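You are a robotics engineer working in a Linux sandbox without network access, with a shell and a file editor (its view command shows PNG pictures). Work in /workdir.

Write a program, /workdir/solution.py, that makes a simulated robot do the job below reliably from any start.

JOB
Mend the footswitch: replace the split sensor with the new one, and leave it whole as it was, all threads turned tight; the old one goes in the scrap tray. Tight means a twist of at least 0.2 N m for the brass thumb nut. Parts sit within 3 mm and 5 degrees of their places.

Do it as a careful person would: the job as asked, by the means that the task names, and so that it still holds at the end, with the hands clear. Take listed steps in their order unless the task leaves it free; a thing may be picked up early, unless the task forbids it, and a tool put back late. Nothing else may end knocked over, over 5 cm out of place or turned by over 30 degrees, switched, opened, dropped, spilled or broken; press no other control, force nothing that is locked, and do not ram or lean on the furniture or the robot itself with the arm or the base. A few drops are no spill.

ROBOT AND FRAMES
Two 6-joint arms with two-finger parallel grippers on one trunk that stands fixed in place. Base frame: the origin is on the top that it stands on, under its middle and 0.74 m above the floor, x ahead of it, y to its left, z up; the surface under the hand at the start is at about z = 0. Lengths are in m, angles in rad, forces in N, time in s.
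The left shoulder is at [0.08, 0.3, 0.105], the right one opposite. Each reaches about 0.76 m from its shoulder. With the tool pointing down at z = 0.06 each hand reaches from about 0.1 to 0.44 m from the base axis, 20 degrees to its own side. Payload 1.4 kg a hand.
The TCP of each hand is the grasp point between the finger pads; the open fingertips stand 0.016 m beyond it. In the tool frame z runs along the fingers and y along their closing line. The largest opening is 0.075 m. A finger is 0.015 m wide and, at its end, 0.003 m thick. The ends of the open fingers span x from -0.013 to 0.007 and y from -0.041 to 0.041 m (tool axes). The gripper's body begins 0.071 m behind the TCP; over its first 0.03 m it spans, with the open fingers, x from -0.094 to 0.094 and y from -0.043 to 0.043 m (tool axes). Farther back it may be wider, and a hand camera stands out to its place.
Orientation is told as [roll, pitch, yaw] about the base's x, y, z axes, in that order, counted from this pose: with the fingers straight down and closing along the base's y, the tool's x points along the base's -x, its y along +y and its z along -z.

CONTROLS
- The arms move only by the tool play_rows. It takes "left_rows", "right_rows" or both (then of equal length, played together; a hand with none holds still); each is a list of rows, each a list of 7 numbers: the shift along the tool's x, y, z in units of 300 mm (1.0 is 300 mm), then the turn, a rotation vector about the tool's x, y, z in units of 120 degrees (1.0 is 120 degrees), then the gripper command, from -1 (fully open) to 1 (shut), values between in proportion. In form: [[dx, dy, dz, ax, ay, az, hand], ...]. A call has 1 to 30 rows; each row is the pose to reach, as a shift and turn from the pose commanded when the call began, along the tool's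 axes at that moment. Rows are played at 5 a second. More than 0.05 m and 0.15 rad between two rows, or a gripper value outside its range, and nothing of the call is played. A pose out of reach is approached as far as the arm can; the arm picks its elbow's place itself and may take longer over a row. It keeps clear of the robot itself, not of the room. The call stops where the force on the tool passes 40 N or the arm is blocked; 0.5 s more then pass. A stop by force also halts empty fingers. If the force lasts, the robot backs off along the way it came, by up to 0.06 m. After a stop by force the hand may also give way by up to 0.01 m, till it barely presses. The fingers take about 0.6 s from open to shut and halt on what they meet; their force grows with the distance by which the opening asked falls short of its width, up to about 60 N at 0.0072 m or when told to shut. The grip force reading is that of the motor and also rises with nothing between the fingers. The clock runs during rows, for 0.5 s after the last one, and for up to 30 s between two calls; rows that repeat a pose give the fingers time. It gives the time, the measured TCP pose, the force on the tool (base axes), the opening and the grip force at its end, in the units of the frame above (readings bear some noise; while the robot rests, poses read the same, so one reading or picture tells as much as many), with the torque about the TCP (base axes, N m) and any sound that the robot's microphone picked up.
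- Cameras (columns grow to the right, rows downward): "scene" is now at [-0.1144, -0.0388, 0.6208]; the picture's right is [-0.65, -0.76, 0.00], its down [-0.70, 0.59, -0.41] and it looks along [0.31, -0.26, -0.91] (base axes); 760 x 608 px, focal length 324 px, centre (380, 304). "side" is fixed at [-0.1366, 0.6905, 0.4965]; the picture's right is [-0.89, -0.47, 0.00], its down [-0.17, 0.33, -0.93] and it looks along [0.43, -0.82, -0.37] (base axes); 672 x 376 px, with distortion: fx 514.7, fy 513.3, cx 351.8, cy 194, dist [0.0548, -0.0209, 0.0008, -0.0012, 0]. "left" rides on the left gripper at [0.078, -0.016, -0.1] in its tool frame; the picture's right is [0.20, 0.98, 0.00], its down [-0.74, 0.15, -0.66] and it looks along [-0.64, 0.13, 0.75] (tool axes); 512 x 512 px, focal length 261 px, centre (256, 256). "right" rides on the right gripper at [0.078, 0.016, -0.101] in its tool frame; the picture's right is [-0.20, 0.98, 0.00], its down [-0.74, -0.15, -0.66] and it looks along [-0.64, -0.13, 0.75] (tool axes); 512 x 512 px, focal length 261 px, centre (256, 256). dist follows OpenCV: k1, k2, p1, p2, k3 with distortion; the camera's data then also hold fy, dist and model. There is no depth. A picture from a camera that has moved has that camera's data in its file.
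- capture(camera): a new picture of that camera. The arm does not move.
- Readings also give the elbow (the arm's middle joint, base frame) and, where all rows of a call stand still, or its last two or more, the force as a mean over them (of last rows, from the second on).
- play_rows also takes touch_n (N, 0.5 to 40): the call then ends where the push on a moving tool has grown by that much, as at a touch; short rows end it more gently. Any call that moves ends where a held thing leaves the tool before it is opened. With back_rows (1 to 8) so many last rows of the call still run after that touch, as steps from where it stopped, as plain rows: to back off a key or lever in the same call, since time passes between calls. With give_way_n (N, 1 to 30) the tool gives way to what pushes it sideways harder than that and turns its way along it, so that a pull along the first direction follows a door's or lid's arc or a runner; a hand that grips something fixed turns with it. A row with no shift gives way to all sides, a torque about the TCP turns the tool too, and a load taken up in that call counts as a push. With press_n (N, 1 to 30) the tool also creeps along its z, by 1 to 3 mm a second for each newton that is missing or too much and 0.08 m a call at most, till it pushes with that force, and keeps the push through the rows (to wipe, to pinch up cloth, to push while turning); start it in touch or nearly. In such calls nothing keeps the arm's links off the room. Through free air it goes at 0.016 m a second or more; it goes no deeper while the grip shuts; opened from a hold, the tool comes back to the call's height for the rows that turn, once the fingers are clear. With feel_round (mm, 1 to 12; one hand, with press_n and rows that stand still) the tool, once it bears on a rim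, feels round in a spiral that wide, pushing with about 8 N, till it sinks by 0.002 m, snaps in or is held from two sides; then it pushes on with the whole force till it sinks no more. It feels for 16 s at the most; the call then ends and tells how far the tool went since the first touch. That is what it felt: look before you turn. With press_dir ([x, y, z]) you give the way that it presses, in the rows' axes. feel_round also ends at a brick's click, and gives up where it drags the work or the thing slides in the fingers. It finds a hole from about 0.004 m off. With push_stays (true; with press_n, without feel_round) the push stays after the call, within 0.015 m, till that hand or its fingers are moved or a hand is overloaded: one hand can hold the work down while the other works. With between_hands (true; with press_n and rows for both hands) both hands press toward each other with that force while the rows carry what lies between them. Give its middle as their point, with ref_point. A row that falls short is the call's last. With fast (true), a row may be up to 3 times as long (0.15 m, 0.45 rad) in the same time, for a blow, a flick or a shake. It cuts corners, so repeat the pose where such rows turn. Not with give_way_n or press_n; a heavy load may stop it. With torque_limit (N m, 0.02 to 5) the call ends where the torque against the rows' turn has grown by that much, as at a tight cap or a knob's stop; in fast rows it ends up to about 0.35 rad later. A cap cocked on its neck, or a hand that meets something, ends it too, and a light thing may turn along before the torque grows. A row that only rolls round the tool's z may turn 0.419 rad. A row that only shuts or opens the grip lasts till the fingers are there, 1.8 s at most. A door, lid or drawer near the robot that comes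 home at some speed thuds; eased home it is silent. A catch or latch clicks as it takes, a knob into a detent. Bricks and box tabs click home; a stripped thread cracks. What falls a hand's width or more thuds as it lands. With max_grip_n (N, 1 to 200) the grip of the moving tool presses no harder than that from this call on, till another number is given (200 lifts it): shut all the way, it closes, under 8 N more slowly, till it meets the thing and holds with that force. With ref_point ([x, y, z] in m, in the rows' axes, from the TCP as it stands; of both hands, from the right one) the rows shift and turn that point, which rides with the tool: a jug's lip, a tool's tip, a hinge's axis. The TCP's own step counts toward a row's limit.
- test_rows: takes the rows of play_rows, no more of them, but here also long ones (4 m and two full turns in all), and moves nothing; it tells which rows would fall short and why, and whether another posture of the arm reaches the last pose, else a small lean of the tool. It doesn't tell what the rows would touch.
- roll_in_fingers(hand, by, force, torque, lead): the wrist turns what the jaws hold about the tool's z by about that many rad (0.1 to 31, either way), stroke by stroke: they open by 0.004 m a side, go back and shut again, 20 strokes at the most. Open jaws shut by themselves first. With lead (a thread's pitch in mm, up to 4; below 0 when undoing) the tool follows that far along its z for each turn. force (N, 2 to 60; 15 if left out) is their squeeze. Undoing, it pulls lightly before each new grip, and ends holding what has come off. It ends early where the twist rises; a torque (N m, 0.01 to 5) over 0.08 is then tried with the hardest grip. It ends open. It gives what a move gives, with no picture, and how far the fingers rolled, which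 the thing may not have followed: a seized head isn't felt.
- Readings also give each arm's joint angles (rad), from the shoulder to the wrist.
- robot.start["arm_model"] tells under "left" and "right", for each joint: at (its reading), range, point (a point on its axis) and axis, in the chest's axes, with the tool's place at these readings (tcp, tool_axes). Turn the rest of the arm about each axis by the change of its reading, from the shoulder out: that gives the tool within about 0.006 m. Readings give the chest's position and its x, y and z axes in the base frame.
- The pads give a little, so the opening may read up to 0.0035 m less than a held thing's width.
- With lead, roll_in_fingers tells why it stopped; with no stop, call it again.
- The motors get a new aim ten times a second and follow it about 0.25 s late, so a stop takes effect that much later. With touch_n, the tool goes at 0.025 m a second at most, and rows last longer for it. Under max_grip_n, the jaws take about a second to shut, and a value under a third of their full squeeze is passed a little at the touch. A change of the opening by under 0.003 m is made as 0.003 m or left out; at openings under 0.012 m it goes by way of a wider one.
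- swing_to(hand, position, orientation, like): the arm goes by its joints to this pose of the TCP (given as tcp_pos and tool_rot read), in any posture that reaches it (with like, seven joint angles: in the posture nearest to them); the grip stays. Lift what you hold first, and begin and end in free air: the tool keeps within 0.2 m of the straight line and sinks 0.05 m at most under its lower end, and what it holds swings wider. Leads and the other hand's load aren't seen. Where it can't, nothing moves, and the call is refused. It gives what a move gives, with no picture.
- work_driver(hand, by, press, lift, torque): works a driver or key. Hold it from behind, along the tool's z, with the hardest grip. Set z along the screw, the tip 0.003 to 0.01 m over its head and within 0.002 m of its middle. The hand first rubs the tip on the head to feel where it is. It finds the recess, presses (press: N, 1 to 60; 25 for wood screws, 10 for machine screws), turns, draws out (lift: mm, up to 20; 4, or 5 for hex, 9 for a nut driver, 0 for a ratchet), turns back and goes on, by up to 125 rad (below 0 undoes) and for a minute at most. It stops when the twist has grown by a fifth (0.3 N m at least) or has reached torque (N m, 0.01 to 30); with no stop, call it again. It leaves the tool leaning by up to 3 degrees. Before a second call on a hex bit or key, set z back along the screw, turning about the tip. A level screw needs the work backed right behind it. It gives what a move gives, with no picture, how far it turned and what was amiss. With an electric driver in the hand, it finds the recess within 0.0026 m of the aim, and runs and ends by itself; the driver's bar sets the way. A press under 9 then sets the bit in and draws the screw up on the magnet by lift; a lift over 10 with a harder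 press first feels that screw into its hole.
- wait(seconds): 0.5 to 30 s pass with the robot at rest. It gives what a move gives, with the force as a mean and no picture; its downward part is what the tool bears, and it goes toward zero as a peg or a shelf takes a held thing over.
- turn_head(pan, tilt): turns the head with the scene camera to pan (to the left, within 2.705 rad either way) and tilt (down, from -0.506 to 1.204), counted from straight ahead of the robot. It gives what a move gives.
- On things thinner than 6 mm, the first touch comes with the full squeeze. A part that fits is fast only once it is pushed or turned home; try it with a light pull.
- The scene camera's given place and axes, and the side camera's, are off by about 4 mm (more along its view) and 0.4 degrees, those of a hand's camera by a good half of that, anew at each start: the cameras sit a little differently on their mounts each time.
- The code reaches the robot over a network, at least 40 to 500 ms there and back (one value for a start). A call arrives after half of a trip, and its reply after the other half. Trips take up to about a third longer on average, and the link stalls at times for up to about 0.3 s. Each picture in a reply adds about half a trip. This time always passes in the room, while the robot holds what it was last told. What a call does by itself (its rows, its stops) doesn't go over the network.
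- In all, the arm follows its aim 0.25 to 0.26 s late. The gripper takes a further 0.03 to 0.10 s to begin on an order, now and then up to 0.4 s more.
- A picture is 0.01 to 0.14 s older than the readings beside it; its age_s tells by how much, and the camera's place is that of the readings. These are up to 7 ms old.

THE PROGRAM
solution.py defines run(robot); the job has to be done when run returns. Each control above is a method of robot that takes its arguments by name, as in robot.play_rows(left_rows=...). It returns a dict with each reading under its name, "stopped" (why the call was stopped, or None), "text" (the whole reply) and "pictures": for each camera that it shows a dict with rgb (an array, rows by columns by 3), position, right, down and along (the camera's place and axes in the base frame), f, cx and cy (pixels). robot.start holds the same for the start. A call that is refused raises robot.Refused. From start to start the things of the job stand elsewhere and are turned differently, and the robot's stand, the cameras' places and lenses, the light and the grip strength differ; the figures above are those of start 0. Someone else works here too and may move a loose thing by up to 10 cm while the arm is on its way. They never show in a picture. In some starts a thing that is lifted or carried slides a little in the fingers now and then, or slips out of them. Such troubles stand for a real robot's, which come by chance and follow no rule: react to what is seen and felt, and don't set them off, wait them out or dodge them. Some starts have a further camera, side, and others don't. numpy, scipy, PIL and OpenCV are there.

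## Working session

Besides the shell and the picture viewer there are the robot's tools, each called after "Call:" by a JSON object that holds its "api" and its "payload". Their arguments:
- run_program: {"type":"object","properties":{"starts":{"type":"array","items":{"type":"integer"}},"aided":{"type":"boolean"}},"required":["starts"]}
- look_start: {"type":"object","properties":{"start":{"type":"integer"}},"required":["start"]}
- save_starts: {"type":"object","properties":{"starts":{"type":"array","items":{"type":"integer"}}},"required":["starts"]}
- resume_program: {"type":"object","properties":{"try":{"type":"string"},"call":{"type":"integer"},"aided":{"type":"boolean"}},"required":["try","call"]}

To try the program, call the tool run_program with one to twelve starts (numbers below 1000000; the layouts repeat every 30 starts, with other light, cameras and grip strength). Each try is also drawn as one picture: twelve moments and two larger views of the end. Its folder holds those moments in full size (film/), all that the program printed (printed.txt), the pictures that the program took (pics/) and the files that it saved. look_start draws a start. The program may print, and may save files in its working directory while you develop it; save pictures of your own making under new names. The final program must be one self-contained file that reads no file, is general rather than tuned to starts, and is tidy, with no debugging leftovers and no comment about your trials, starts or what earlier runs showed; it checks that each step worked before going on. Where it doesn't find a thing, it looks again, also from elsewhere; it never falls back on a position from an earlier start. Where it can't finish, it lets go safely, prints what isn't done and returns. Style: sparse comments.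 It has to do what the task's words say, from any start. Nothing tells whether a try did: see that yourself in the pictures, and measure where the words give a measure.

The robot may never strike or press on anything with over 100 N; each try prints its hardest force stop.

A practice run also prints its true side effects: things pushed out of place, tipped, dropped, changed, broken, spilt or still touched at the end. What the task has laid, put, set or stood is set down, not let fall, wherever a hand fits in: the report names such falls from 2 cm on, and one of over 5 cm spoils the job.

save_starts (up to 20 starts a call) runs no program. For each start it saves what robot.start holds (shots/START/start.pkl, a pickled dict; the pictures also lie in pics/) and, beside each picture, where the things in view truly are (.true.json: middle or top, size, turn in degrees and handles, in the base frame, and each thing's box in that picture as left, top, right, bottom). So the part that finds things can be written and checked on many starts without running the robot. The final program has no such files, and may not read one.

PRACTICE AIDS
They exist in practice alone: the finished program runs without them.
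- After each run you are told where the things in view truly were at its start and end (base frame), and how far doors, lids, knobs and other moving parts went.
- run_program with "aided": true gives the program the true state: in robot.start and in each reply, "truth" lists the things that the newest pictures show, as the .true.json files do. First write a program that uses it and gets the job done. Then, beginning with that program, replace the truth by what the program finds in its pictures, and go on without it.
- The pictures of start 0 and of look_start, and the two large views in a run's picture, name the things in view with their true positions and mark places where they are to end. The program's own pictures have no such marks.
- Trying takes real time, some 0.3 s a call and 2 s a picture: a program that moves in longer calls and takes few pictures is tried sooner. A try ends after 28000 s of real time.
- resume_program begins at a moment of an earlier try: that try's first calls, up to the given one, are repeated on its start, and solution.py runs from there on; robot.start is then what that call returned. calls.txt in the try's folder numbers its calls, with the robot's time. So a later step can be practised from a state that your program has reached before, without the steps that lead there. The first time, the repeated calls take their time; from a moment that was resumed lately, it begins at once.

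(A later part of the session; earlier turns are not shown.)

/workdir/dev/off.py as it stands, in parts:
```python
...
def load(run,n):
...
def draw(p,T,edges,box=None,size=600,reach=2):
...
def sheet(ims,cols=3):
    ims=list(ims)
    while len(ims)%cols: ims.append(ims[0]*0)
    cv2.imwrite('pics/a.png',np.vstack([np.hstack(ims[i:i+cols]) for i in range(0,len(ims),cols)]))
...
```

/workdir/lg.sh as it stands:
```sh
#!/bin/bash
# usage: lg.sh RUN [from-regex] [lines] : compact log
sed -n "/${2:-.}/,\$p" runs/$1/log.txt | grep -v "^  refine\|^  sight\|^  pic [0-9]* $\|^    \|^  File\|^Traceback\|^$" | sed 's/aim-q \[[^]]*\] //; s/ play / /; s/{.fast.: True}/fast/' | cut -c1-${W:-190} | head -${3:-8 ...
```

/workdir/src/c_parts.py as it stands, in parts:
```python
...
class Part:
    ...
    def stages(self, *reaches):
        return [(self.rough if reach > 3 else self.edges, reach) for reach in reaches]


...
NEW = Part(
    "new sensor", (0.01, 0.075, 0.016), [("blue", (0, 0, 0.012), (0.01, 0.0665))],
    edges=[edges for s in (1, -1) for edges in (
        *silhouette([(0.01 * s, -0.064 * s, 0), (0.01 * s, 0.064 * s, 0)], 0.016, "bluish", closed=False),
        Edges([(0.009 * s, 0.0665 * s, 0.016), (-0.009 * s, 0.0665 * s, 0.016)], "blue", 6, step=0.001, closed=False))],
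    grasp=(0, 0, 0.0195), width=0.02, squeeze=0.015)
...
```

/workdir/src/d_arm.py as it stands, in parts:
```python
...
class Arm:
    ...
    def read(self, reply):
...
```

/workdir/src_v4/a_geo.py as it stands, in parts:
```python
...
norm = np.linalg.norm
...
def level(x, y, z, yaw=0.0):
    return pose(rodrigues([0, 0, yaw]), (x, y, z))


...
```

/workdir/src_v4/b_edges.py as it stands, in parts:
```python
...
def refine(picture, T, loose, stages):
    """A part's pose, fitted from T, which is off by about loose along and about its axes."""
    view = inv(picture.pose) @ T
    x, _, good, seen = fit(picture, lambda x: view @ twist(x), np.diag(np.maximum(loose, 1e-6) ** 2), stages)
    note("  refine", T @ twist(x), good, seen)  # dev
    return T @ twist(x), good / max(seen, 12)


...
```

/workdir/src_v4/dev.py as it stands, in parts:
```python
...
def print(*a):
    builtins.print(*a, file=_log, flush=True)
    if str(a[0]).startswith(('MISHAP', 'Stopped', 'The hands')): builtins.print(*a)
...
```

```bash
cd /workdir; W=150 ./lg.sh 024_start157 "checkpoint scrap" 1000 | sed -n '1,/checkpoint new/p' | cut -c1-140 | head -150
```

```text
=== checkpoint scrap call 122 sim 239.9 real 456
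  246s r 21  [-4.3 306.1 85.7|0.2 -0.0 -21.9] w43.5 F [-1.3, -0.9, -0.9] M 0.02 G 0.0  
  spot new sensor [-3.0 308.0 0.0|0.0 0.0 68.0] 0.94
  248s r 4  [-4.3 307.7 35.3|-0.5 -0.7 -21.4] w43.5 F [-0.4, 0.2, 0.6] M -0.02 G 0.1  
  spot new sensor [0.4 305.3 -3.4|0.0 0.0 68.0] 0.98
  250s r 1  [2.7 302.8 30.9|-0.4 -0.5 -21.5] w43.5 F [0.0, -0.6, 0.9] M -0.05 G 0.0  
  spot new sensor [1.2 304.2 -7.5|0.0 0.0 68.0] 1.01
  251s r 2  [1.7 303.0 14.9|-0.2 0.3 -21.9] w43.5 F [-1.3, -1.5, 2.0] M 0.0 G 0.4  
  253s r 1  [1.2 302.2 15.1|-0.3 0.3 -21.9] w18.7 F [0.4, 1.3, 3.7] M -0.03 G 30.7  
  spot mount [0.0 0.0 0.0|0.0 0.0 0.0] 0.0
  held [0.6 -1.4 2.2|0.3 0.1 0.6] 0.49 [-0.4 302.1 -6.5|-0.0 0.3 67.5]
  255s r 3  [1.0 299.9 18.7|-1.0 0.0 -21.8] w18.7 F [0.6, 1.1, -1.7] M -0.01 G 30.3  
  257s r 8  [0.7 301.0 65.5|-1.0 0.2 -21.9] w18.7 F [1.2, 0.2, -1.7] M 0.02 G 30.1  
  pic 38 sensor [0.25, 0.014, 0.057] yaw 157.0 tilt 1 z [0.049, 0.066]
  held [1.5 0.2 5.2|2.1 -0.1 0.2] 0.6 [1.6 299.8 41.0|-2.0 0.7 67.8]
  258s r 1  [2.2 300.9 72.6|-0.9 0.1 -22.2] w18.7 F [-0.7, 0.6, -0.7] M -0.02 G 30.7  
  261s r 11  [1.0 -3.8 72.2|0.1 1.7 -89.6] w18.7 F [1.4, 0.1, 0.8] M 0.03 G 30.4  
  pic 39 sensor [0.256, -0.285, 0.063] yaw 90.0 tilt 2 z [0.052, 0.074]
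  held [1.9 0.1 5.2|2.1 -0.1 0.2] 0.35 [-1.2 -2.8 46.8|-0.2 0.1 0.1]
  263s r 3  [1.0 -0.0 45.7|-0.3 1.8 -89.7] w18.7 F [-0.9, -1.3, 0.2] M -0.02 G 30.3  
  pic 40 sensor [0.257, -0.282, 0.038] yaw 90.0 tilt 2 z [0.027, 0.048]
  held [1.7 0.2 5.2|2.1 -0.1 0.2] 0.62 [-0.5 -0.1 21.4|-0.2 0.4 0.0]
  miss 0.49
  264s r 2  [0.6 -1.0 36.4|-0.3 2.1 -89.9] w18.7 F [0.0, -0.2, -0.4] M 0.03 G 31.2  
  pic 41 sensor [0.257, -0.282, 0.028] yaw 90.0 tilt 2 z [0.017, 0.039]
  held [1.7 0.2 5.2|2.1 -0.1 0.2] 0.46 [-1.1 0.0 11.5|-0.0 0.4 0.1]
  265s r 1  [0.4 -0.6 32.7|-0.1 2.1 -89.8] w18.7 F [0.2, 0.1, -0.1] M -0.02 G 30.5  
  pic 42 sensor [0.256, -0.282, 0.025] yaw 90.0 tilt 2 z [0.014, 0.035]
  held [1.7 0.2 5.2|2.1 -0.1 0.2] 0.48 [-1.5 0.2 8.2|-0.0 0.2 0.1]
  267s r 1  [1.1 -0.5 32.8|0.1 2.1 -89.7] w32.8 F [0.3, 0.4, -0.2] M -0.04 G 0.1  
  268s r 4  [1.0 -1.5 70.1|0.1 1.9 -89.5] w32.8 F [-1.1, 0.6, -1.3] M -0.05 G 0.2  
  pic 43 sensor [0.256, -0.282, 0.023] yaw 90.0 tilt 3 z [0.011, 0.035]
  spot new sensor [-1.5 2.2 8.2|0.0 0.0 0.0] 1.0
MISHAP the new sensor does not sit in its place
<run_path>.Mishap: the new sensor does not sit in its place
  270s r 1  [0.9 -1.1 70.0|-0.1 2.0 -89.5] w37.7 F [-0.1, -0.4, -1.0] M 0.0 G 0.1  
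  270s r 1  [1.8 -0.6 80.4|-0.0 1.9 -89.3] w37.7 F [0.6, -0.9, -0.7] M 0.0 G 0.0  
  272s r 1  [0.5 6.0 88.2|0.2 0.1 -89.9] w43.7 F [-0.2, -0.6, -1.7] M 0.0 G 0.0  
  pic 44 sensor [0.256, -0.282, 0.023] yaw 90.0 tilt 3 z [0.011, 0.035]
  spot new sensor [-0.5 6.0 10.2|0.0 0.0 0.0] 1.01
  274s r 3  [-0.2 7.8 48.3|0.0 0.1 -90.1] w43.7 F [0.6, 0.6, 1.2] M 0.06 G 0.0  
  pic 45 sensor [0.256, -0.282, 0.023] yaw 90.0 tilt 3 z [0.011, 0.035]
  spot new sensor [-0.2 4.3 11.0|0.0 0.0 0.0] 1.0
  275s r 3  [-1.7 4.7 29.7|-0.5 -0.3 -90.1] w43.7 F [0.1, 0.6, 1.5] M 0.01 G 0.0  
  277s r 1  [-0.4 4.7 29.6|-0.1 -0.1 -90.2] w18.7 F [-1.4, 0.4, 2.2] M -0.01 G 30.7  
  pic 46 sensor [0.256, -0.282, 0.023] yaw 91.0 tilt 3 z [0.011, 0.035]
  held [1.3 -0.3 -0.8|-0.4 0.1 -0.3] 0.61 [-1.6 5.8 10.8|0.3 -0.0 0.3]
  278s r 2  [-0.2 5.7 37.4|-0.4 -0.1 -89.9] w18.7 F [-0.4, 0.1, -2.3] M 0.03 G 29.9  
  280s r 5  [-1.0 5.9 66.0|0.1 -0.2 -89.9] w18.7 F [-0.9, -0.3, -1.6] M -0.02 G 30.6  
  pic 47 sensor [0.254, -0.282, 0.06] yaw 91.0 tilt 3 z [0.047, 0.072]
  held [1.6 -2.1 -4.9|-3.5 0.1 -0.4] 0.57 [-3.0 7.5 51.5|3.4 -0.1 0.4]
  281s r 1  [1.9 -0.6 62.1|-0.1 -3.5 -90.4] w18.7 F [-1.2, 0.4, -0.7] M -0.03 G 30.1  
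  pic 48 sensor [0.257, -0.289, 0.056] yaw 90.0 tilt 0 z [0.048, 0.064]
  held [1.6 -2.1 -4.9|-3.5 0.1 -0.3] 0.54 [-0.2 0.4 48.1|0.1 0.0 -0.1]
  282s r 3  [0.0 -0.9 37.1|-0.6 -3.6 -90.3] w18.7 F [0.2, 1.0, -0.2] M -0.02 G 30.5  
  pic 49 sensor [0.256, -0.289, 0.03] yaw 90.0 tilt 1 z [0.022, 0.039]
  held [1.6 -2.1 -4.9|-3.5 0.1 -0.3] 0.49 [-1.1 0.2 22.3|-0.1 0.4 0.1]
  miss 1.19
  284s r 1  [2.0 -1.5 38.0|0.1 -3.6 -90.4] w18.7 F [-1.2, 0.4, -1.0] M -0.01 G 30.6  
  held [1.6 -2.1 -4.9|-3.5 0.1 -0.3] 0.53 [0.1 -0.5 23.1|-0.1 -0.1 -0.0]
  miss 0.49
  285s r 3  [0.5 -1.1 27.5|-0.5 -3.8 -90.2] w18.7 F [1.3, -0.6, 4.1] M 0.02 G 30.4  
  pic 51 sensor [0.257, -0.29, 0.021] yaw 90.0 tilt 1 z [0.013, 0.03]
  held [1.5 -2.1 -4.9|-3.5 0.1 -0.3] 0.55 [-0.7 -0.7 13.3|-0.3 0.2 -0.0]
  286s r 1  [0.9 -1.5 27.6|-0.3 -3.6 -90.1] w18.7 F [-0.3, -1.6, 7.0] M -0.01 G 30.5  
  pic 52 sensor [0.257, -0.29, 0.021] yaw 90.0 tilt 1 z [0.013, 0.03]
  held [1.5 -2.1 -4.9|-3.5 0.1 -0.3] 0.53 [-0.8 -0.6 13.2|-0.1 0.2 0.3]
  290s r 13  [0.9 -2.0 28.0|-0.3 -3.6 -90.1] w18.7 F [1.2, -0.5, 4.1] M 0.01 G 30.5  
  held [1.5 -2.1 -4.9|-3.5 0.1 -0.3] 0.58 [-0.7 -0.6 13.4|-0.0 0.2 0.3]
  294s r 13  [0.8 -1.6 28.0|0.0 -3.5 -90.4] w18.7 F [0.6, 0.5, 3.0] M 0.0 G 29.9  
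  held [1.5 -2.1 -4.9|-3.5 0.1 -0.3] 0.55 [-0.7 -0.5 13.4|0.1 -0.1 -0.1]
  295s r 3  [1.4 -0.8 61.5|-0.1 -3.6 -90.1] w18.7 F [-0.1, 0.2, -0.5] M -0.01 G 30.8  
  pic 55 sensor [0.257, -0.29, 0.055] yaw 90.0 tilt 0 z [0.047, 0.063]
  held [1.6 -2.1 -4.9|-3.5 0.1 -0.3] 0.53 [-0.7 -0.7 47.2|-0.0 0.1 -0.1]
  297s r 3  [0.2 -1.1 35.7|-0.2 -3.7 -89.9] w18.7 F [-0.4, -1.0, 0.3] M 0.01 G 30.2  
  pic 56 sensor [0.256, -0.29, 0.029] yaw 90.0 tilt 1 z [0.02, 0.038]
  held [1.6 -2.1 -4.9|-3.5 0.1 -0.3] 0.51 [-1.3 -0.7 21.0|-0.2 0.1 0.3]
  miss 1.88
  298s r 1  [0.7 -1.2 37.3|-0.3 -3.6 -90.4] w18.7 F [-1.2, -0.4, -1.1] M 0.03 G 30.2  
  held [1.6 -2.1 -4.9|-3.5 0.1 -0.3] 0.49 [-0.9 -0.3 22.4|-0.1 0.2 -0.0]
  miss 0.94
  299s r 1  [1.7 -1.0 37.3|-0.1 -3.2 -90.3] w18.7 F [-1.3, 0.2, -1.3] M -0.01 G 29.8  
  held [1.6 -2.1 -4.9|-3.5 0.1 -0.3] 0.5 [-0.1 0.7 22.9|0.4 -0.0 0.2]
  miss 0.78
  301s r 4  [1.0 -1.1 30.3|-0.5 -3.2 -90.4] w18.7 F [-0.4, -1.3, 3.0] M 0.07 G 29.9  
  pic 59 sensor [0.257, -0.289, 0.024] yaw 90.0 tilt 1 z [0.016, 0.033]
  held [1.5 -2.1 -4.9|-3.5 0.1 -0.2] 0.58 [-0.3 0.4 16.1|0.4 0.3 -0.1]
  305s r 13  [-0.3 -1.3 28.2|-0.4 -3.8 -90.1] w18.7 F [0.3, -0.2, 1.0] M 0.02 G 30.4  
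  held [1.5 -2.1 -4.9|-3.5 0.1 -0.2] 0.54 [-1.9 -1.2 13.4|-0.2 0.2 -0.1]
  306s r 2  [-0.4 -1.1 27.4|-0.3 -3.6 -90.4] w18.7 F [-2.1, -2.6, 6.4] M 0.01 G 30.2  
  held [1.6 -2.1 -4.9|-3.5 0.1 -0.2] 0.49 [-2.0 -1.0 13.3|-0.1 0.2 -0.2]
  310s r 13  [-0.4 -2.1 28.3|-0.0 -3.8 -90.1] w18.7 F [0.1, -0.5, 2.9] M -0.01 G 30.1  
  held [1.6 -2.1 -4.9|-3.6 0.1 -0.2] 0.49 [-1.9 -1.1 13.4|-0.2 -0.0 0.1]
  314s r 13  [0.0 -2.0 28.0|-0.2 -3.9 -90.0] w18.7 F [0.5, -0.4, 3.2] M 0.04 G 29.9  
  pic 63 sensor [0.256, -0.29, 0.021] yaw 90.0 tilt 1 z [0.013, 0.03]
  held [1.5 -2.1 -4.9|-3.6 0.1 -0.2] 0.5 [-1.7 -0.8 13.3|-0.3 0.2 0.3]
  315s r 3  [0.7 -1.0 61.7|-0.3 -3.6 -90.5] w18.7 F [0.5, -0.1, -1.3] M 0.01 G 30.2  
  pic 64 sensor [0.256, -0.29, 0.055] yaw 90.0 tilt 0 z [0.047, 0.064]
  held [1.6 -2.1 -4.9|-3.6 0.1 -0.2] 0.53 [-1.4 -0.5 47.2|-0.2 0.3 -0.4]
  317s r 3  [0.1 -1.7 36.5|-0.6 -3.7 -90.2] w18.7 F [0.2, 0.2, 0.0] M 0.05 G 30.2  
  held [1.6 -2.1 -4.9|-3.6 0.1 -0.2] 0.55 [-1.4 -0.5 22.0|-0.1 0.4 0.2]
  miss 1.71
  318s r 1  [0.7 -0.8 37.0|-0.4 -3.4 -90.4] w18.7 F [-0.2, 0.6, -2.3] M 0.0 G 29.9  
  held [1.5 -2.1 -4.9|-3.6 0.1 -0.2] 0.56 [-1.0 0.2 22.2|0.1 0.4 -0.2]
  miss 1.33
  319s r 1  [1.3 -1.0 37.6|-0.0 -3.5 -90.1] w18.7 F [1.7, -0.4, 0.1] M -0.03 G 30.6  
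  held [1.5 -2.1 -4.9|-3.6 0.1 -0.2] 0.57 [-0.3 0.0 22.9|0.0 -0.1 0.2]
  miss 0.56
  321s r 3  [0.6 -1.3 27.5|-0.4 -3.7 -90.4] w18.7 F [-0.3, -0.5, 3.1] M 0.07 G 30.6  
  held [1.5 -2.1 -4.9|-3.6 0.1 -0.2] 0.6 [-1.0 -0.3 13.2|-0.1 0.3 -0.2]
  322s r 1  [0.5 -1.1 27.5|-0.4 -3.5 -89.9] w18.7 F [-1.3, 0.3, 7.0] M -0.02 G 30.3  
  held [1.5 -2.1 -4.9|-3.6 0.1 -0.2] 0.53 [-1.0 -0.3 13.2|0.1 0.2 0.2]
  326s r 13  [0.7 -1.5 28.1|-0.1 -3.5 -90.2] w18.7 F [-0.3, 0.5, 4.2] M -0.01 G 30.1  
  held [1.5 -2.1 -4.9|-3.6 0.1 -0.2] 0.51 [-0.9 -0.2 13.3|0.0 0.0 0.0]
  329s r 13  [0.6 -1.2 28.0|0.0 -3.3 -90.0] w18.7 F [0.7, 0.6, 6.1] M 0.01 G 30.1  
  held [1.5 -2.1 -4.9|-3.6 0.1 -0.2] 0.53 [-0.9 -0.2 13.4|0.2 -0.1 0.1]
MISHAP the new sensor does not go home
<run_path>.Mishap: the new sensor does not go home
  331s r 3  [0.8 -0.5 35.4|0.0 -3.3 -89.7] w18.7 F [0.4, 0.1, -2.0] M -0.01 G 30.1  
  332s r 5  [0.1 -3.7 62.4|-0.1 -3.5 -90.5] w18.7 F [-0.4, -0.4, -1.5] M 0.0 G 30.5  
  pic 72 sensor [0.255, -0.292, 0.056] yaw 90.0 tilt 0 z [0.047, 0.064]
  held [1.5 -2.1 -4.9|-3.6 0.1 -0.2] 0.6 [-2.0 -3.0 47.6|0.1 0.2 -0.5]
  334s r 5  [137.1 39.3 62.6|-0.2 -3.8 -90.2] w18.7 F [-2.1, -0.6, -1.8] M 0.01 G 30.2  
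  pic 73 sensor [0.393, -0.25, 0.058] yaw 90.0 tilt 0 z [0.049, 0.066]
  held [0.0 -1.1 -2.8|-2.0 -0.0 -0.4] 0.66 [137.8 37.5 46.9|-1.9 -0.2 0.2]
  336s r 4  [133.0 36.9 23.4|-0.4 -2.2 -90.7] w18.7 F [-1.6, 0.2, 0.0] M -0.03 G 30.2  
  337s r 1  [132.8 38.6 18.1|-0.3 -2.1 -90.5] w18.7 F [-0.4, -1.1, 0.8] M 0.01 G 29.8  
  338s r 1  [132.9 38.5 15.9|-0.4 -2.1 -90.3] w18.7 F [0.4, -1.0, 3.9] M 0.0 G 29.7  
  339s r 1  [126.7 38.6 16.5|-1.9 -2.2 -90.2] w32.5 F [-1.3, -1.9, 5.2] M -0.04 G 0.0  
  340s r 6  [126.2 36.4 79.2|-1.8 -2.3 -90.5] w32.8 F [-0.1, -0.1, -1.0] M -0.04 G 0.1  
  342s r 1  [132.6 37.3 84.8|-0.1 -0.4 -90.1] w43.7 F [0.3, 0.0, -0.8] M -0.05 G 0.0  
  spot new sensor [132.7 38.8 0.0|0.0 0.0 0.0] 1.0
  344s r 4  [131.5 40.3 37.6|0.1 -0.1 -90.2] w43.7 F [-1.7, 0.4, 0.5] M -0.02 G 0.0  
  spot new sensor [132.6 38.4 0.0|0.0 0.0 0.0] 0.95
  346s r 2  [131.0 38.6 20.2|0.1 -0.0 -89.8] w43.7 F [1.0, 0.2, 0.7] M -0.02 G 0.0  
  347s r 1  [131.2 38.3 19.8|0.0 -0.0 -89.9] w18.5 F [-2.0, -0.5, 1.4] M -0.02 G 30.1  
  held [1.1 -0.6 -0.7|-0.1 -0.0 0.1] 0.49 [130.1 39.8 0.0|0.1 -0.1 0.1]
  348s r 3  [130.1 38.6 24.6|-0.5 -0.3 -89.8] w18.5 F [0.3, 1.0, -1.7] M -0.03 G 30.0  
  350s r 7  [131.0 38.4 63.8|-0.2 -0.2 -89.8] w18.5 F [0.3, -0.4, -1.6] M -0.04 G 30.1  
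  pic 77 sensor [0.386, -0.25, 0.052] yaw 90.0 tilt 0 z [0.044, 0.06]
  held [0.0 -0.1 0.9|1.2 -0.1 -0.1] 0.68 [130.7 38.4 43.6|-1.4 0.2 0.2]
  351s r 1  [130.7 37.7 69.4|-0.4 -0.3 -90.0] w18.5 F [-0.1, -0.4, -0.5] M -0.01 G 30.2  
  353s r 5  [-2.5 -3.4 66.6|-0.3 1.0 -90.2] w18.5 F [1.7, 0.3, -0.4] M 0.0 G 29.9  
  pic 78 sensor [0.253, -0.292, 0.054] yaw 90.0 tilt 1 z [0.046, 0.063]
  held [-0.1 -0.3 0.9|1.2 -0.1 -0.1] 0.39 [-3.3 -2.7 46.4|-0.2 0.5 0.2]
  355s r 3  [-0.8 -2.3 41.5|-0.2 0.7 -90.2] w18.5 F [0.4, -1.6, 0.7] M 0.01 G 29.5  
  held [-0.4 -0.3 0.9|1.2 -0.1 -0.1] 0.66 [-0.5 -2.9 21.2|-0.4 0.5 -0.3]
  miss 3.0
  356s r 1  [-2.1 -1.5 43.2|-0.3 1.1 -90.2] w18.5 F [1.2, -0.4, -0.8] M 0.01 G 29.9  
  held [-0.5 -0.3 1.0|1.2 -0.1 -0.1] 0.65 [-1.9 -0.6 21.7|-0.1 0.7 0.0]
```

```bash
cd /workdir; sed -n '/checkpoint scrap/,/pic 40/p' runs/024_start157/log.txt | cut -c1-150 | head -70; cat kv.py
```

```text
=== checkpoint scrap call 122 sim 239.9 real 456
  246s play r 21  [-4.3 306.1 85.7|0.2 -0.0 -21.9] aim-q [  3.  12. -12.   6.  -4.   5.] w43.5 F [-1.3, -0.9, -0.9] M 0.02 G 0.0  
  sight [-5.9 305.9 86.3|-0.0 -0.5 -21.7] was [-4.3 306.1 85.7|0.2 -0.0 -21.9] (157, 194)
  pic 34 
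  spot new sensor [-3.0 308.0 0.0|0.0 0.0 68.0] 0.94
  refine [-3.6 307.3 -3.4|-0.8 0.6 68.5] 105 122
  refine [-3.9 307.6 -0.0|-0.0 0.0 68.3] 60 122
  248s play r 4  [-4.3 307.7 35.3|-0.5 -0.7 -21.4] aim-q [ 5. 10.  6. -4.  7. -3.] w43.5 F [-0.4, 0.2, 0.6] M -0.02 G 0.1  
  sight [-4.6 307.8 35.7|-0.4 -0.6 -21.4] was [-4.3 307.7 35.3|-0.5 -0.7 -21.4] (46, 50)
  pic 35 
  spot new sensor [0.4 305.3 -3.4|0.0 0.0 68.0] 0.98
  refine [1.2 304.2 -7.5|-0.7 0.2 68.5] 80 122
  250s play r 1  [2.7 302.8 30.9|-0.4 -0.5 -21.5] aim-q [  1.   5.  12. -10.   2.   1.] w43.5 F [0.0, -0.6, 0.9] M -0.05 G 0.0  
  sight [1.4 303.3 30.8|-0.4 -0.5 -21.3] was [2.7 302.8 30.9|-0.4 -0.5 -21.5] (43, 52)
  pic 36 
  spot new sensor [1.2 304.2 -7.5|0.0 0.0 68.0] 1.01
  refine [0.9 304.5 -6.6|0.1 -0.0 68.4] 85 122
  251s play r 2  [1.7 303.0 14.9|-0.2 0.3 -21.9] aim-q [ -1.   9.  12. -17.  -3.   4.] w43.5 F [-1.3, -1.5, 2.0] M 0.0 G 0.4  
  253s play r 1  [1.2 302.2 15.1|-0.3 0.3 -21.9] aim-q [ -1.  11.  10. -18.  -4.   4.] w18.7 F [0.4, 1.3, 3.7] M -0.03 G 30.7  
  sight [0.9 302.4 15.4|-0.3 0.2 -21.8] was [1.2 302.2 15.1|-0.3 0.3 -21.9] (17, 17)
  sight [0.9 302.4 15.4|-0.3 0.2 -21.8] was [1.2 302.2 15.1|-0.3 0.3 -21.9] (17, 17)
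  sight [0.9 302.4 15.4|-0.3 0.2 -21.8] was [1.2 302.2 15.1|-0.3 0.3 -21.9] (17, 17)
  spot mount [0.0 0.0 0.0|0.0 0.0 0.0] 0.0
  pic 37 
  refine [-0.4 302.1 -6.5|-0.0 0.3 67.5] 40 82
  held [0.6 -1.4 2.2|0.3 0.1 0.6] 0.49 [-0.4 302.1 -6.5|-0.0 0.3 67.5]
  255s play r 3  [1.0 299.9 18.7|-1.0 0.0 -21.8] aim-q [  0. -15. -14.   8.  -2.  -3.] w18.7 F [0.6, 1.1, -1.7] M -0.01 G 30.3  
  257s play r 8  [0.7 301.0 65.5|-1.0 0.2 -21.9] aim-q [ -0. -15. -13.   7.  -8.   5.] w18.7 F [1.2, 0.2, -1.7] M 0.02 G 30.1  
  sight [2.0 301.6 65.7|-0.7 0.1 -22.1] was [0.7 301.0 65.5|-1.0 0.2 -21.9] (138, 182)
  pic 38 sensor [0.25, 0.014, 0.057] yaw 157.0 tilt 1 z [0.049, 0.066]
  refine [0.4 301.4 44.0|-0.2 0.6 67.4] 31 82
  refine [1.6 299.8 41.0|-2.0 0.7 67.8] 49 82
  held [1.5 0.2 5.2|2.1 -0.1 0.2] 0.6 [1.6 299.8 41.0|-2.0 0.7 67.8]
  258s play r 1  [2.2 300.9 72.6|-0.9 0.1 -22.2] aim-q [  0. -10. -13.   8.  -2.  -1.] w18.7 F [-0.7, 0.6, -0.7] M -0.02 G 30.7  
  261s play r 11  [1.0 -3.8 72.2|0.1 1.7 -89.6] aim-q [  6.  -8.   7.   5. -12.   9.] w18.7 F [1.4, 0.1, 0.8] M 0.03 G 30.4  
  sight [0.7 -3.3 71.4|-0.1 1.9 -89.7] was [1.0 -3.8 72.2|0.1 1.7 -89.6] (183, 221)
  pic 39 sensor [0.256, -0.285, 0.063] yaw 90.0 tilt 2 z [0.052, 0.074]
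  refine [-1.2 -2.8 46.8|-0.2 0.1 0.1] 29 82
  refine [-1.2 -3.6 47.1|0.9 0.1 0.1] 25 81
  held [1.9 0.1 5.2|2.1 -0.1 0.2] 0.35 [-1.2 -2.8 46.8|-0.2 0.1 0.1]
  263s play r 3  [1.0 -0.0 45.7|-0.3 1.8 -89.7] aim-q [-2.  3.  3. -1. -1.  0.] w18.7 F [-0.9, -1.3, 0.2] M -0.02 G 30.3  
  sight [1.4 -0.6 46.1|-0.3 1.9 -89.8] was [1.0 -0.0 45.7|-0.3 1.8 -89.7] (216, 249)
  pic 40 sensor [0.257, -0.282, 0.038] yaw 90.0 tilt 2 z [0.027, 0.048]
import sys,pickle,cv2,numpy as np
# usage: kv.py run x0 y0 x1 y1 scale cols n1 n2 ...
run=sys.argv[1]; x0,y0,x1,y1=map(int,sys.argv[2:6]); sc=float(sys.argv[6]); cols=int(sys.argv[7]); ims=[]
for n in sys.argv[8:]:
    r,n=(n.split(':') if ':' in n else (run,n))
    k=pickle.load(open(f'runs/{r}/k{int(n):03d}.pkl','rb'))
    im=cv2.resize(np.ascontiguousarray(k['rgb'][y0:y1,x0:x1,::-1]),None,fx=sc,fy=sc,interpolation=cv2.INTER_CUBIC if sc>1 else cv2.INTER_AREA)
    cv2.putText(im,n,(5,20),0,.7,(0,255,0),2); ims.append(im)
while len(ims)%cols: ims.append(ims[0]*0)
cv2.imwrite('pics/a.png',np.vstack([np.hstack(ims[i:i+cols]) for i in range(0,len(ims),cols)]))
```

```bash
cd /workdir; python3 kv.py 024_start157 0 0 512 512 1 3 34 35 36 38 39 40; ls dev
```

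```text
X.pkl
ba.pkl
ba.py
base0.py
batch.py
batch2.py
bench.py
col.py
fing.pkl
fing.py
fing2.py
fit0.py
kf.py
nutrows.pkl
off.py
ref.py
slides.py
sub.py
t1.py
t10.py
t11.py
t12.py
t13.py
t14.py
t15.py
t16.py
t2.py
t3.py
t4.py
t5.py
t6.py
t7.py
t8.py
t9.py
v1.pkl
v2.pkl
```

View /workdir/pics/a.png

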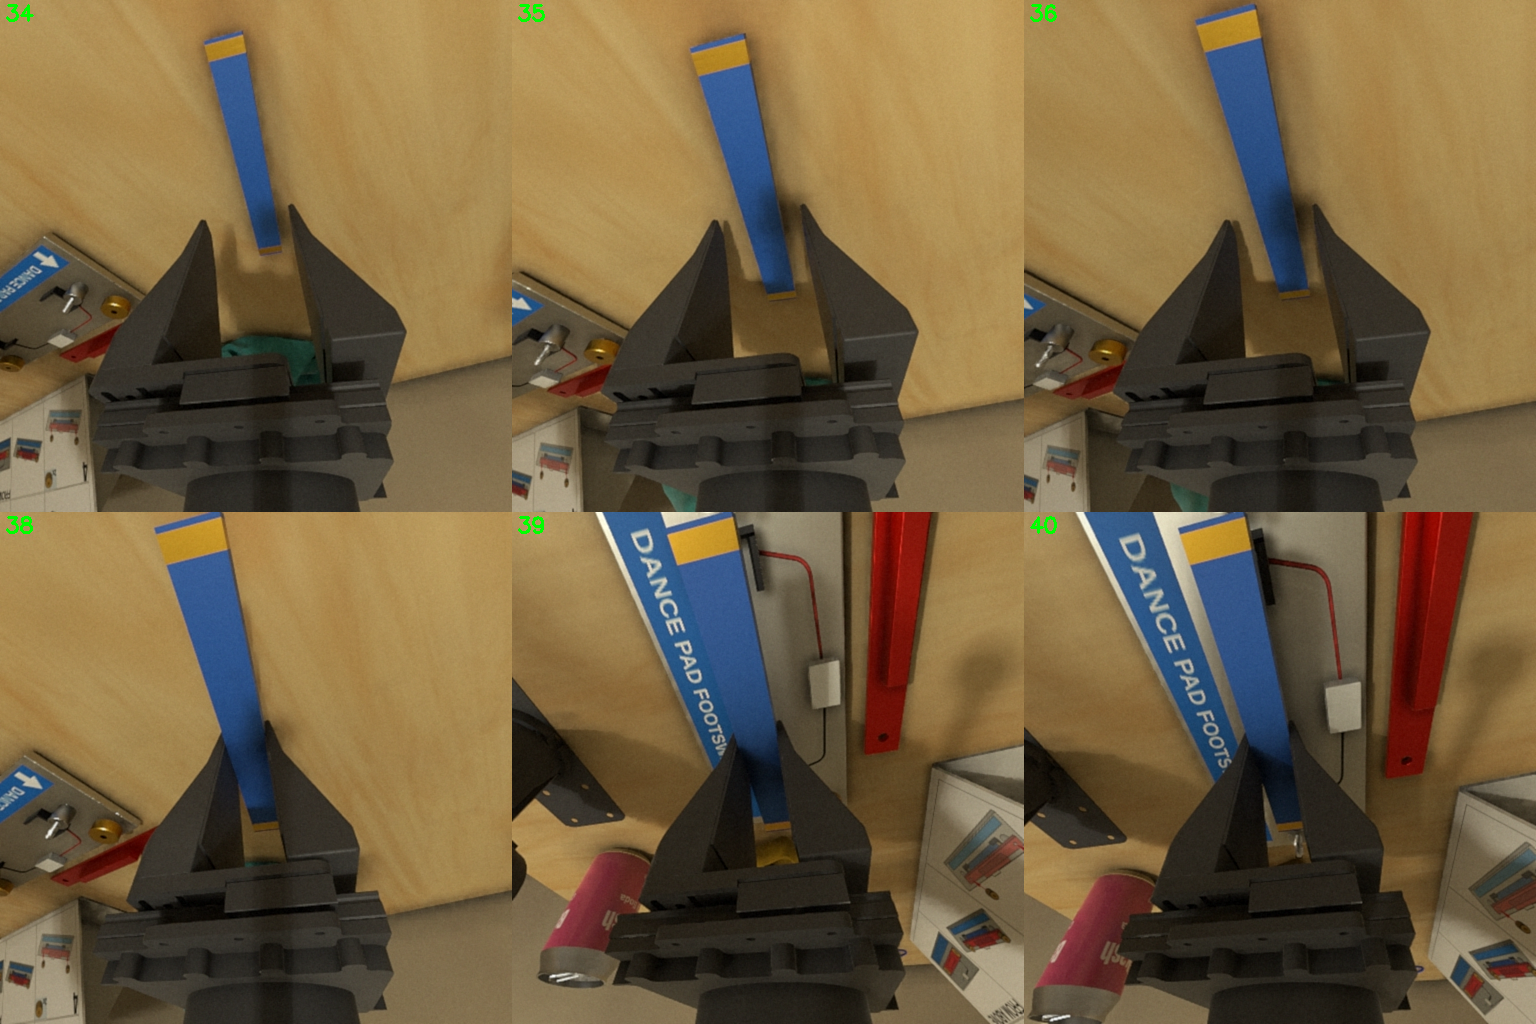

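```bash
cd /workdir; grep "^eye" runs/024_start*/log.txt | cut -c1-120; cat dev/off.py; for r in runs/024_start*; do echo $r; grep -A1 "spot new sensor" $r/log.txt | grep refine | cut -c1-70 | head -4 | tr '\n' ' '; echo; done
```

```text
runs/024_start131/log.txt:eye [ 0.02 -0.35 -0.79  0.16 -0.01 -1.16] 121 146
runs/024_start131/log.txt:eye [ 1.94  0.06 -2.11 -0.38 -0.03  0.53] 116 146
runs/024_start139/log.txt:eye [ 1.01  0.12  0.42 -0.69  0.24 -0.87] 128 146
runs/024_start144/log.txt:eye [ 0.18 -1.89  0.07 -0.13 -0.8  -0.97] 124 146
runs/024_start146/log.txt:eye [-1.55  0.98  0.76 -0.69  0.19  1.33] 129 146
runs/024_start146/log.txt:eye [-1.66  1.57  2.46 -0.35 -0.51 -0.31] 124 146
runs/024_start149/log.txt:eye [-0.24  1.07  8.51 -0.62  0.26  0.96] 119 146
runs/024_start149/log.txt:eye [ 0.96  0.73  4.4   0.5  -0.26 -1.04] 121 146
runs/024_start153/log.txt:eye [-1.92  1.08 -8.66 -0.6  -0.89 -1.22] 131 146
runs/024_start157/log.txt:eye [ 4.73  3.13  1.56 -0.27  0.62 -1.17] 126 146
runs/024_start160/log.txt:eye [ 0.14 -2.84 -0.54  0.68  0.01 -1.33] 129 146
runs/024_start162/log.txt:eye [-0.07  1.   -1.11 -0.11  0.29 -0.26] 125 146
runs/024_start167/log.txt:eye [-0.24  1.39  0.02 -1.37 -0.16 -1.  ] 131 146
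import sys,pickle,json,time,numpy as np,cv2
for f in ('a_geo','b_edges','c_parts','d_arm'): exec(open(f'src/{f}.py').read())
np.set_printoptions(precision=2,suppress=True,linewidth=200)
def fmt(T):
    if T is None: return 'None'
    e = Rotation.from_matrix(T[:3, :3] @ (DOWN if T[2, 2] < 0 else np.eye(3))).as_euler('xyz')
    return '[%.1f %.1f %.1f|%.1f %.1f %.1f]' % (*(T[:3, 3] * 1000), *np.degrees(e))
QUIET=False
def note(kind,*a):
    if not QUIET: print(kind,*[fmt(x) if isinstance(x,np.ndarray) and x.shape==(4,4) else x for x in a])
def load(run,n):
    k=pickle.load(open(f'runs/{run}/k{n:03d}.pkl','rb')); P=k['pose']
    p=Picture(dict(f=k.get('f',261.1),cx=k['rgb'].shape[1]/2,cy=k['rgb'].shape[0]/2,right=P[:3,0],down=P[:3,1],along=P[:3,2],position=P[:3,3],rgb=k['rgb']))
    if 'hidden' in k: p.hidden=k['hidden'].copy()
    else:
        c=inv(k['eye']); p.cover(c,HAND_BODY)
        for side in (1,-1):
            corners=finger_outline(k['width'],side); p.cover(c,corners[:5]); root=corners[5]+[0,0.02*side,-0.03]
            p.cover(c,[corners[0],corners[4],corners[5],root,root-[0,0.035*side,0]])
    p.tool=P@inv(k['eye']); p.k=k
    return p
def draw(p,T,edges,box=None,size=600,reach=2):
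    V=inv(p.pose)@T
    pts=np.concatenate([p.project(V,e.points) for e in edges]); pts=pts[p.shows(pts)] if p.shows(pts).any() else pts
    if box is None:
        c=(pts.min(0)+pts.max(0))/2; h=(pts.max(0)-pts.min(0)).max()/2+12; box=(c[0]-h,c[1]-h,2*h)
    S=size/box[2]
    im=cv2.warpAffine(np.ascontiguousarray(p.rgb[...,::-1]).astype(np.uint8),np.array([[S,0,-box[0]*S],[0,S,-box[1]*S]]),(size,size),flags=cv2.INTER_CUBIC)
    for e in edges:
        P,u,n,_=p.find_edges(V,e,reach); m=p.project(V,P)
        for a,b,nn in zip(m,u,n):
            ok=abs((a-b)@nn)<0.7
            cv2.circle(im,tuple(((a-box[:2])*S).astype(int)),2,(0,255,0) if ok else (255,0,255),-1)
            if not ok: cv2.line(im,tuple(((a-box[:2])*S).astype(int)),tuple(((b-box[:2])*S).astype(int)),(255,0,255),1)
    return im
def sheet(ims,cols=3):
    ims=list(ims)
    while len(ims)%cols: ims.append(ims[0]*0)
    cv2.imwrite('pics/a.png',np.vstack([np.hstack(ims[i:i+cols]) for i in range(0,len(ims),cols)]))
PARTS={p.name:p for p in (*NUTS,BAR,NEW,OLD,TRAY)}
def solids_of(p):
    at={PARTS[k]:T for k,T in p.k['at'].items()}
    if p.k['load']: at[PARTS[p.k['load']]]=p.tool@p.k['held']
    return [(T,b) for part,T in at.items() if T is not None and part is not TRAY for b in part.boxes]
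def prep(run,n):
    p=load(run,n)
    if p.k['load']: p.cover(inv(p.k['eye'])@p.k['held'],PARTS[p.k['load']].corners,3)
    return p
runs/024_start131
  refine [16.6 255.3 -1.3|-0.4 -0.4 93.4] 99 122   refine [17.9 255.0 0.5|0.2 -0.1 93.5] 97 122   refine [1.0 -0.5 11.1|-0.4 0.2 -0.1] 110 122 
runs/024_start139
  refine [8.1 243.6 1.1|0.9 0.0 57.0] 111 122   refine [8.5 242.2 -1.7|-0.5 0.6 57.1] 101 122   refine [-0.5 -0.8 10.3|-0.2 0.2 0.0] 82 122 
runs/024_start144
  refine [-21.8 316.3 0.1|-0.3 0.3 61.0] 111 122   refine [-22.0 317.1 -0.3|-0.5 0.3 61.0] 103 122   refine [-1.0 -1.0 8.7|-1.5 0.3 0.2] 102 122 
runs/024_start146
  refine [-20.6 320.7 -0.9|-2.4 -1.2 102.4] 94 110   refine [-16.0 321.6 -0.8|-0.1 0.0 102.6] 83 109   refine [134.2 44.3 -0.7|-1.1 -0.4 -0.3] 104 122   refine [134.3 43.4 -2.1|-1.7 -0.1 -0.7] 82 122 
runs/024_start149
  refine [-8.3 314.3 -5.1|-5.0 -0.5 151.9] 75 122   refine [-7.3 311.1 -0.7|-0.5 -0.3 151.8] 117 122   refine [0.1 0.4 11.8|0.2 -0.0 0.2] 99 122 
runs/024_start153
  refine [-4.2 294.8 6.1|1.1 -0.0 140.1] 121 122   refine [-2.1 295.4 -0.8|-0.4 -0.1 140.3] 105 122   refine [-0.8 -0.8 9.4|-1.2 0.1 0.2] 103 122 
runs/024_start157
  refine [-3.6 307.3 -3.4|-0.8 0.6 68.5] 105 122   refine [1.2 304.2 -7.5|-0.7 0.2 68.5] 80 122   refine [0.9 304.5 -6.6|0.1 -0.0 68.4] 85 122   refine [-0.5 4.2 9.9|2.0 -0.0 -0.2] 76 122 
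runs/024_start160
  refine [-6.1 321.8 0.7|0.8 0.2 57.3] 102 122   refine [-5.9 322.2 -0.3|0.2 0.5 57.3] 100 122   refine [-0.4 -0.9 9.2|-1.1 0.2 -0.1] 88 122 
runs/024_start162
  refine [3.8 334.2 -2.0|-1.7 0.2 -150.8] 108 122   refine [3.0 334.1 -3.5|-2.4 0.5 -150.4] 84 122   refine [-0.4 -1.0 9.4|-0.9 0.3 -0.1] 92 122 
runs/024_start167
  refine [-18.5 275.8 2.7|0.1 -0.1 166.9] 114 122   refine [-16.5 276.3 -0.7|-0.7 0.2 166.8] 100 122   refine [-1.0 -0.4 9.4|-1.3 0.3 0.2] 101 122 
```

```bash
cd /workdir; cat > /tmp/t.py <<'EOF'
exec(open('dev/off.py').read())
ims=[]
p=load('024_start157',36)
for T in (level(-0.006,0.309,0,np.radians(68.5)), level(0.0009,0.3045,-0.0066,np.radians(68.4))):
    T2,sh=refine(p,T,(0.006,0.006,0.0001,0.0001,0.0001,0.05),NEW.stages(8,5,3,2,2))
    ims.append(draw(p,T2,NEW.edges,size=750,reach=4))
sheet(ims,2)
EOF
python3 /tmp/t.py
```

```text
  refine [-5.7 308.8 0.0|-0.0 -0.0 68.4] 54 122
  refine [0.8 304.6 -6.6|0.0 -0.0 68.4] 85 122
```

View /workdir/pics/a.png

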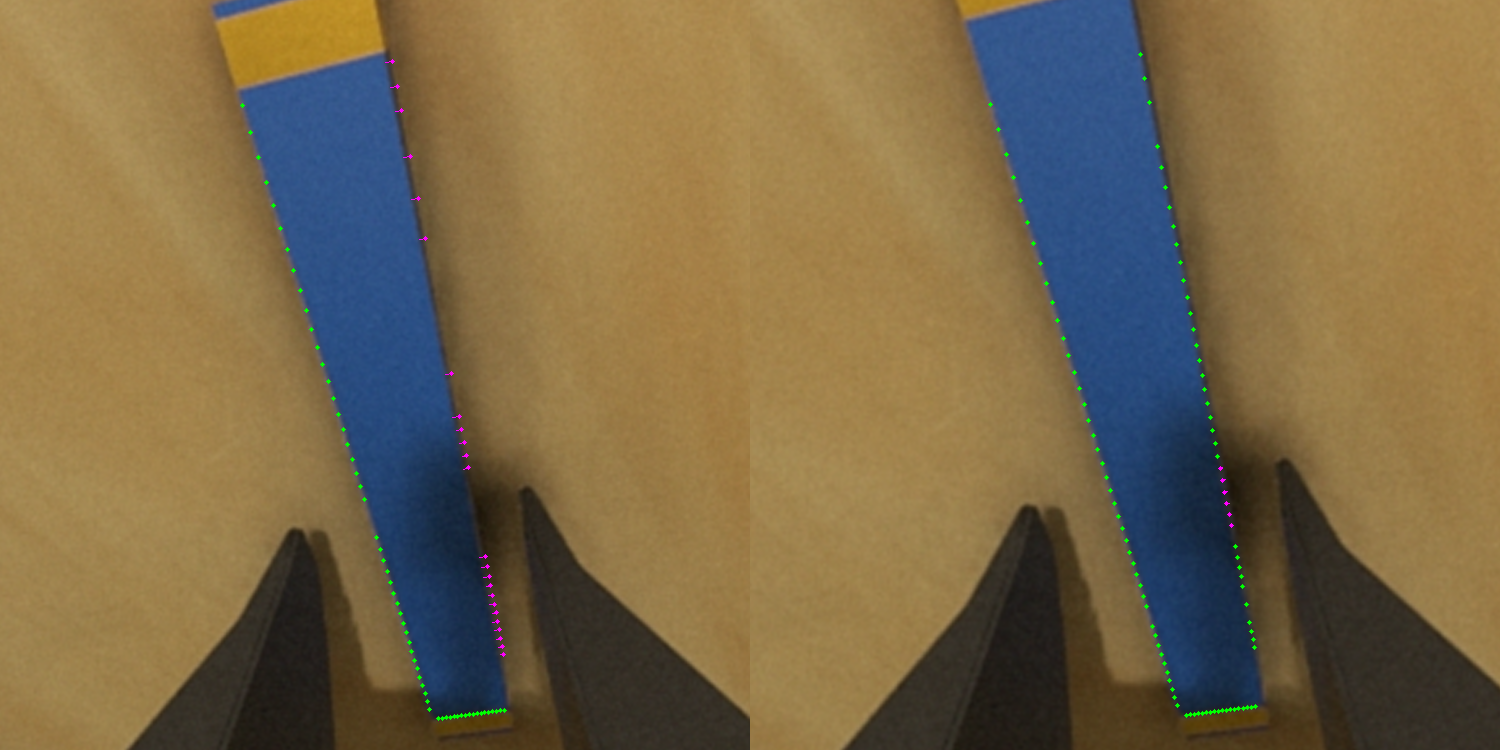

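```bash
cd /workdir; cat > dev/trueslide.py <<'EOF'
import sys,glob,pickle,numpy as np
inv=np.linalg.inv
NAME={'new sensor':'sensor','split sensor':'split sensor','bar':'red pressure bar','left nut':'brass thumb nut','right nut':'brass thumb nut'}
H={'new sensor':0.008,'split sensor':0.008,'bar':0.01,'left nut':0.007,'right nut':0.007}
for run in sys.argv[1:]:
    prev=None; mount=None; rows=[]
    for f in sorted(glob.glob(run+'/k*.pkl')):
        k=pickle.load(open(f,'rb'))
        if not k.get('truth'): continue
        for t in k['truth']:
            if t['name']=='sensor mount': mount=np.array(t['centre'])*[1,1,0]
        if not k['load'] or mount is None or not k['mounted']:
            if not k['load']: prev=None
            continue
        tool=k['pose']@inv(k['eye'])
        c=[t for t in k['truth'] if t['name']==NAME[k['load']]]
        if not c: continue
        t=min(c,key=lambda t:np.linalg.norm(np.array(t['centre'])-mount-tool[:3,3]))
        p=(inv(tool)@np.r_[np.array(t['centre'])-mount,1])[:3]*1000
        e=(k['held']@[0,0,H[k['load']],1])[:3]*1000
        if prev is not None and prev[0]==k['load'] and abs(p-prev[1]).max()>2.2:
            print(run[5:],f[-7:-4],k['load'],'true',prev[1].round(1),'->',p.round(1),'tilt',prev[2],t['tilt'],'est before',e.round(1),'toolz %.0f'%(tool[2,3]*1000))
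        prev=(k['load'],p,t['tilt'])
EOF
python3 dev/trueslide.py runs/021_* runs/024_* 2>&1 | cut -c1-170
```

```text
021_start103 045 bar true [-26.7  -0.9  15.7] -> [-27.2  -0.3  18.2] tilt 0 1 est before [-27.5  -0.2  15.5] toolz 74
024_start139 012 left nut true [-0.5  0.6 11.3] -> [ 1.   1.2 14.8] tilt 1 2 est before [-0.1 -0.  11.1] toolz 64
024_start144 012 left nut true [-0.9  0.3 15. ] -> [ 0.4  1.  18.3] tilt 0 1 est before [-0.3  0.1 14.2] toolz 69
024_start146 035 split sensor true [-0.5  0.8  9.6] -> [ 0.9 -1.6  7.9] tilt 0 1 est before [-0.6  0.4  9.8] toolz 69
024_start160 052 bar true [-30.1   1.6  17.8] -> [-28.7  -0.6  21.3] tilt 1 2 est before [-29.1   0.5  19.5] toolz 78
```

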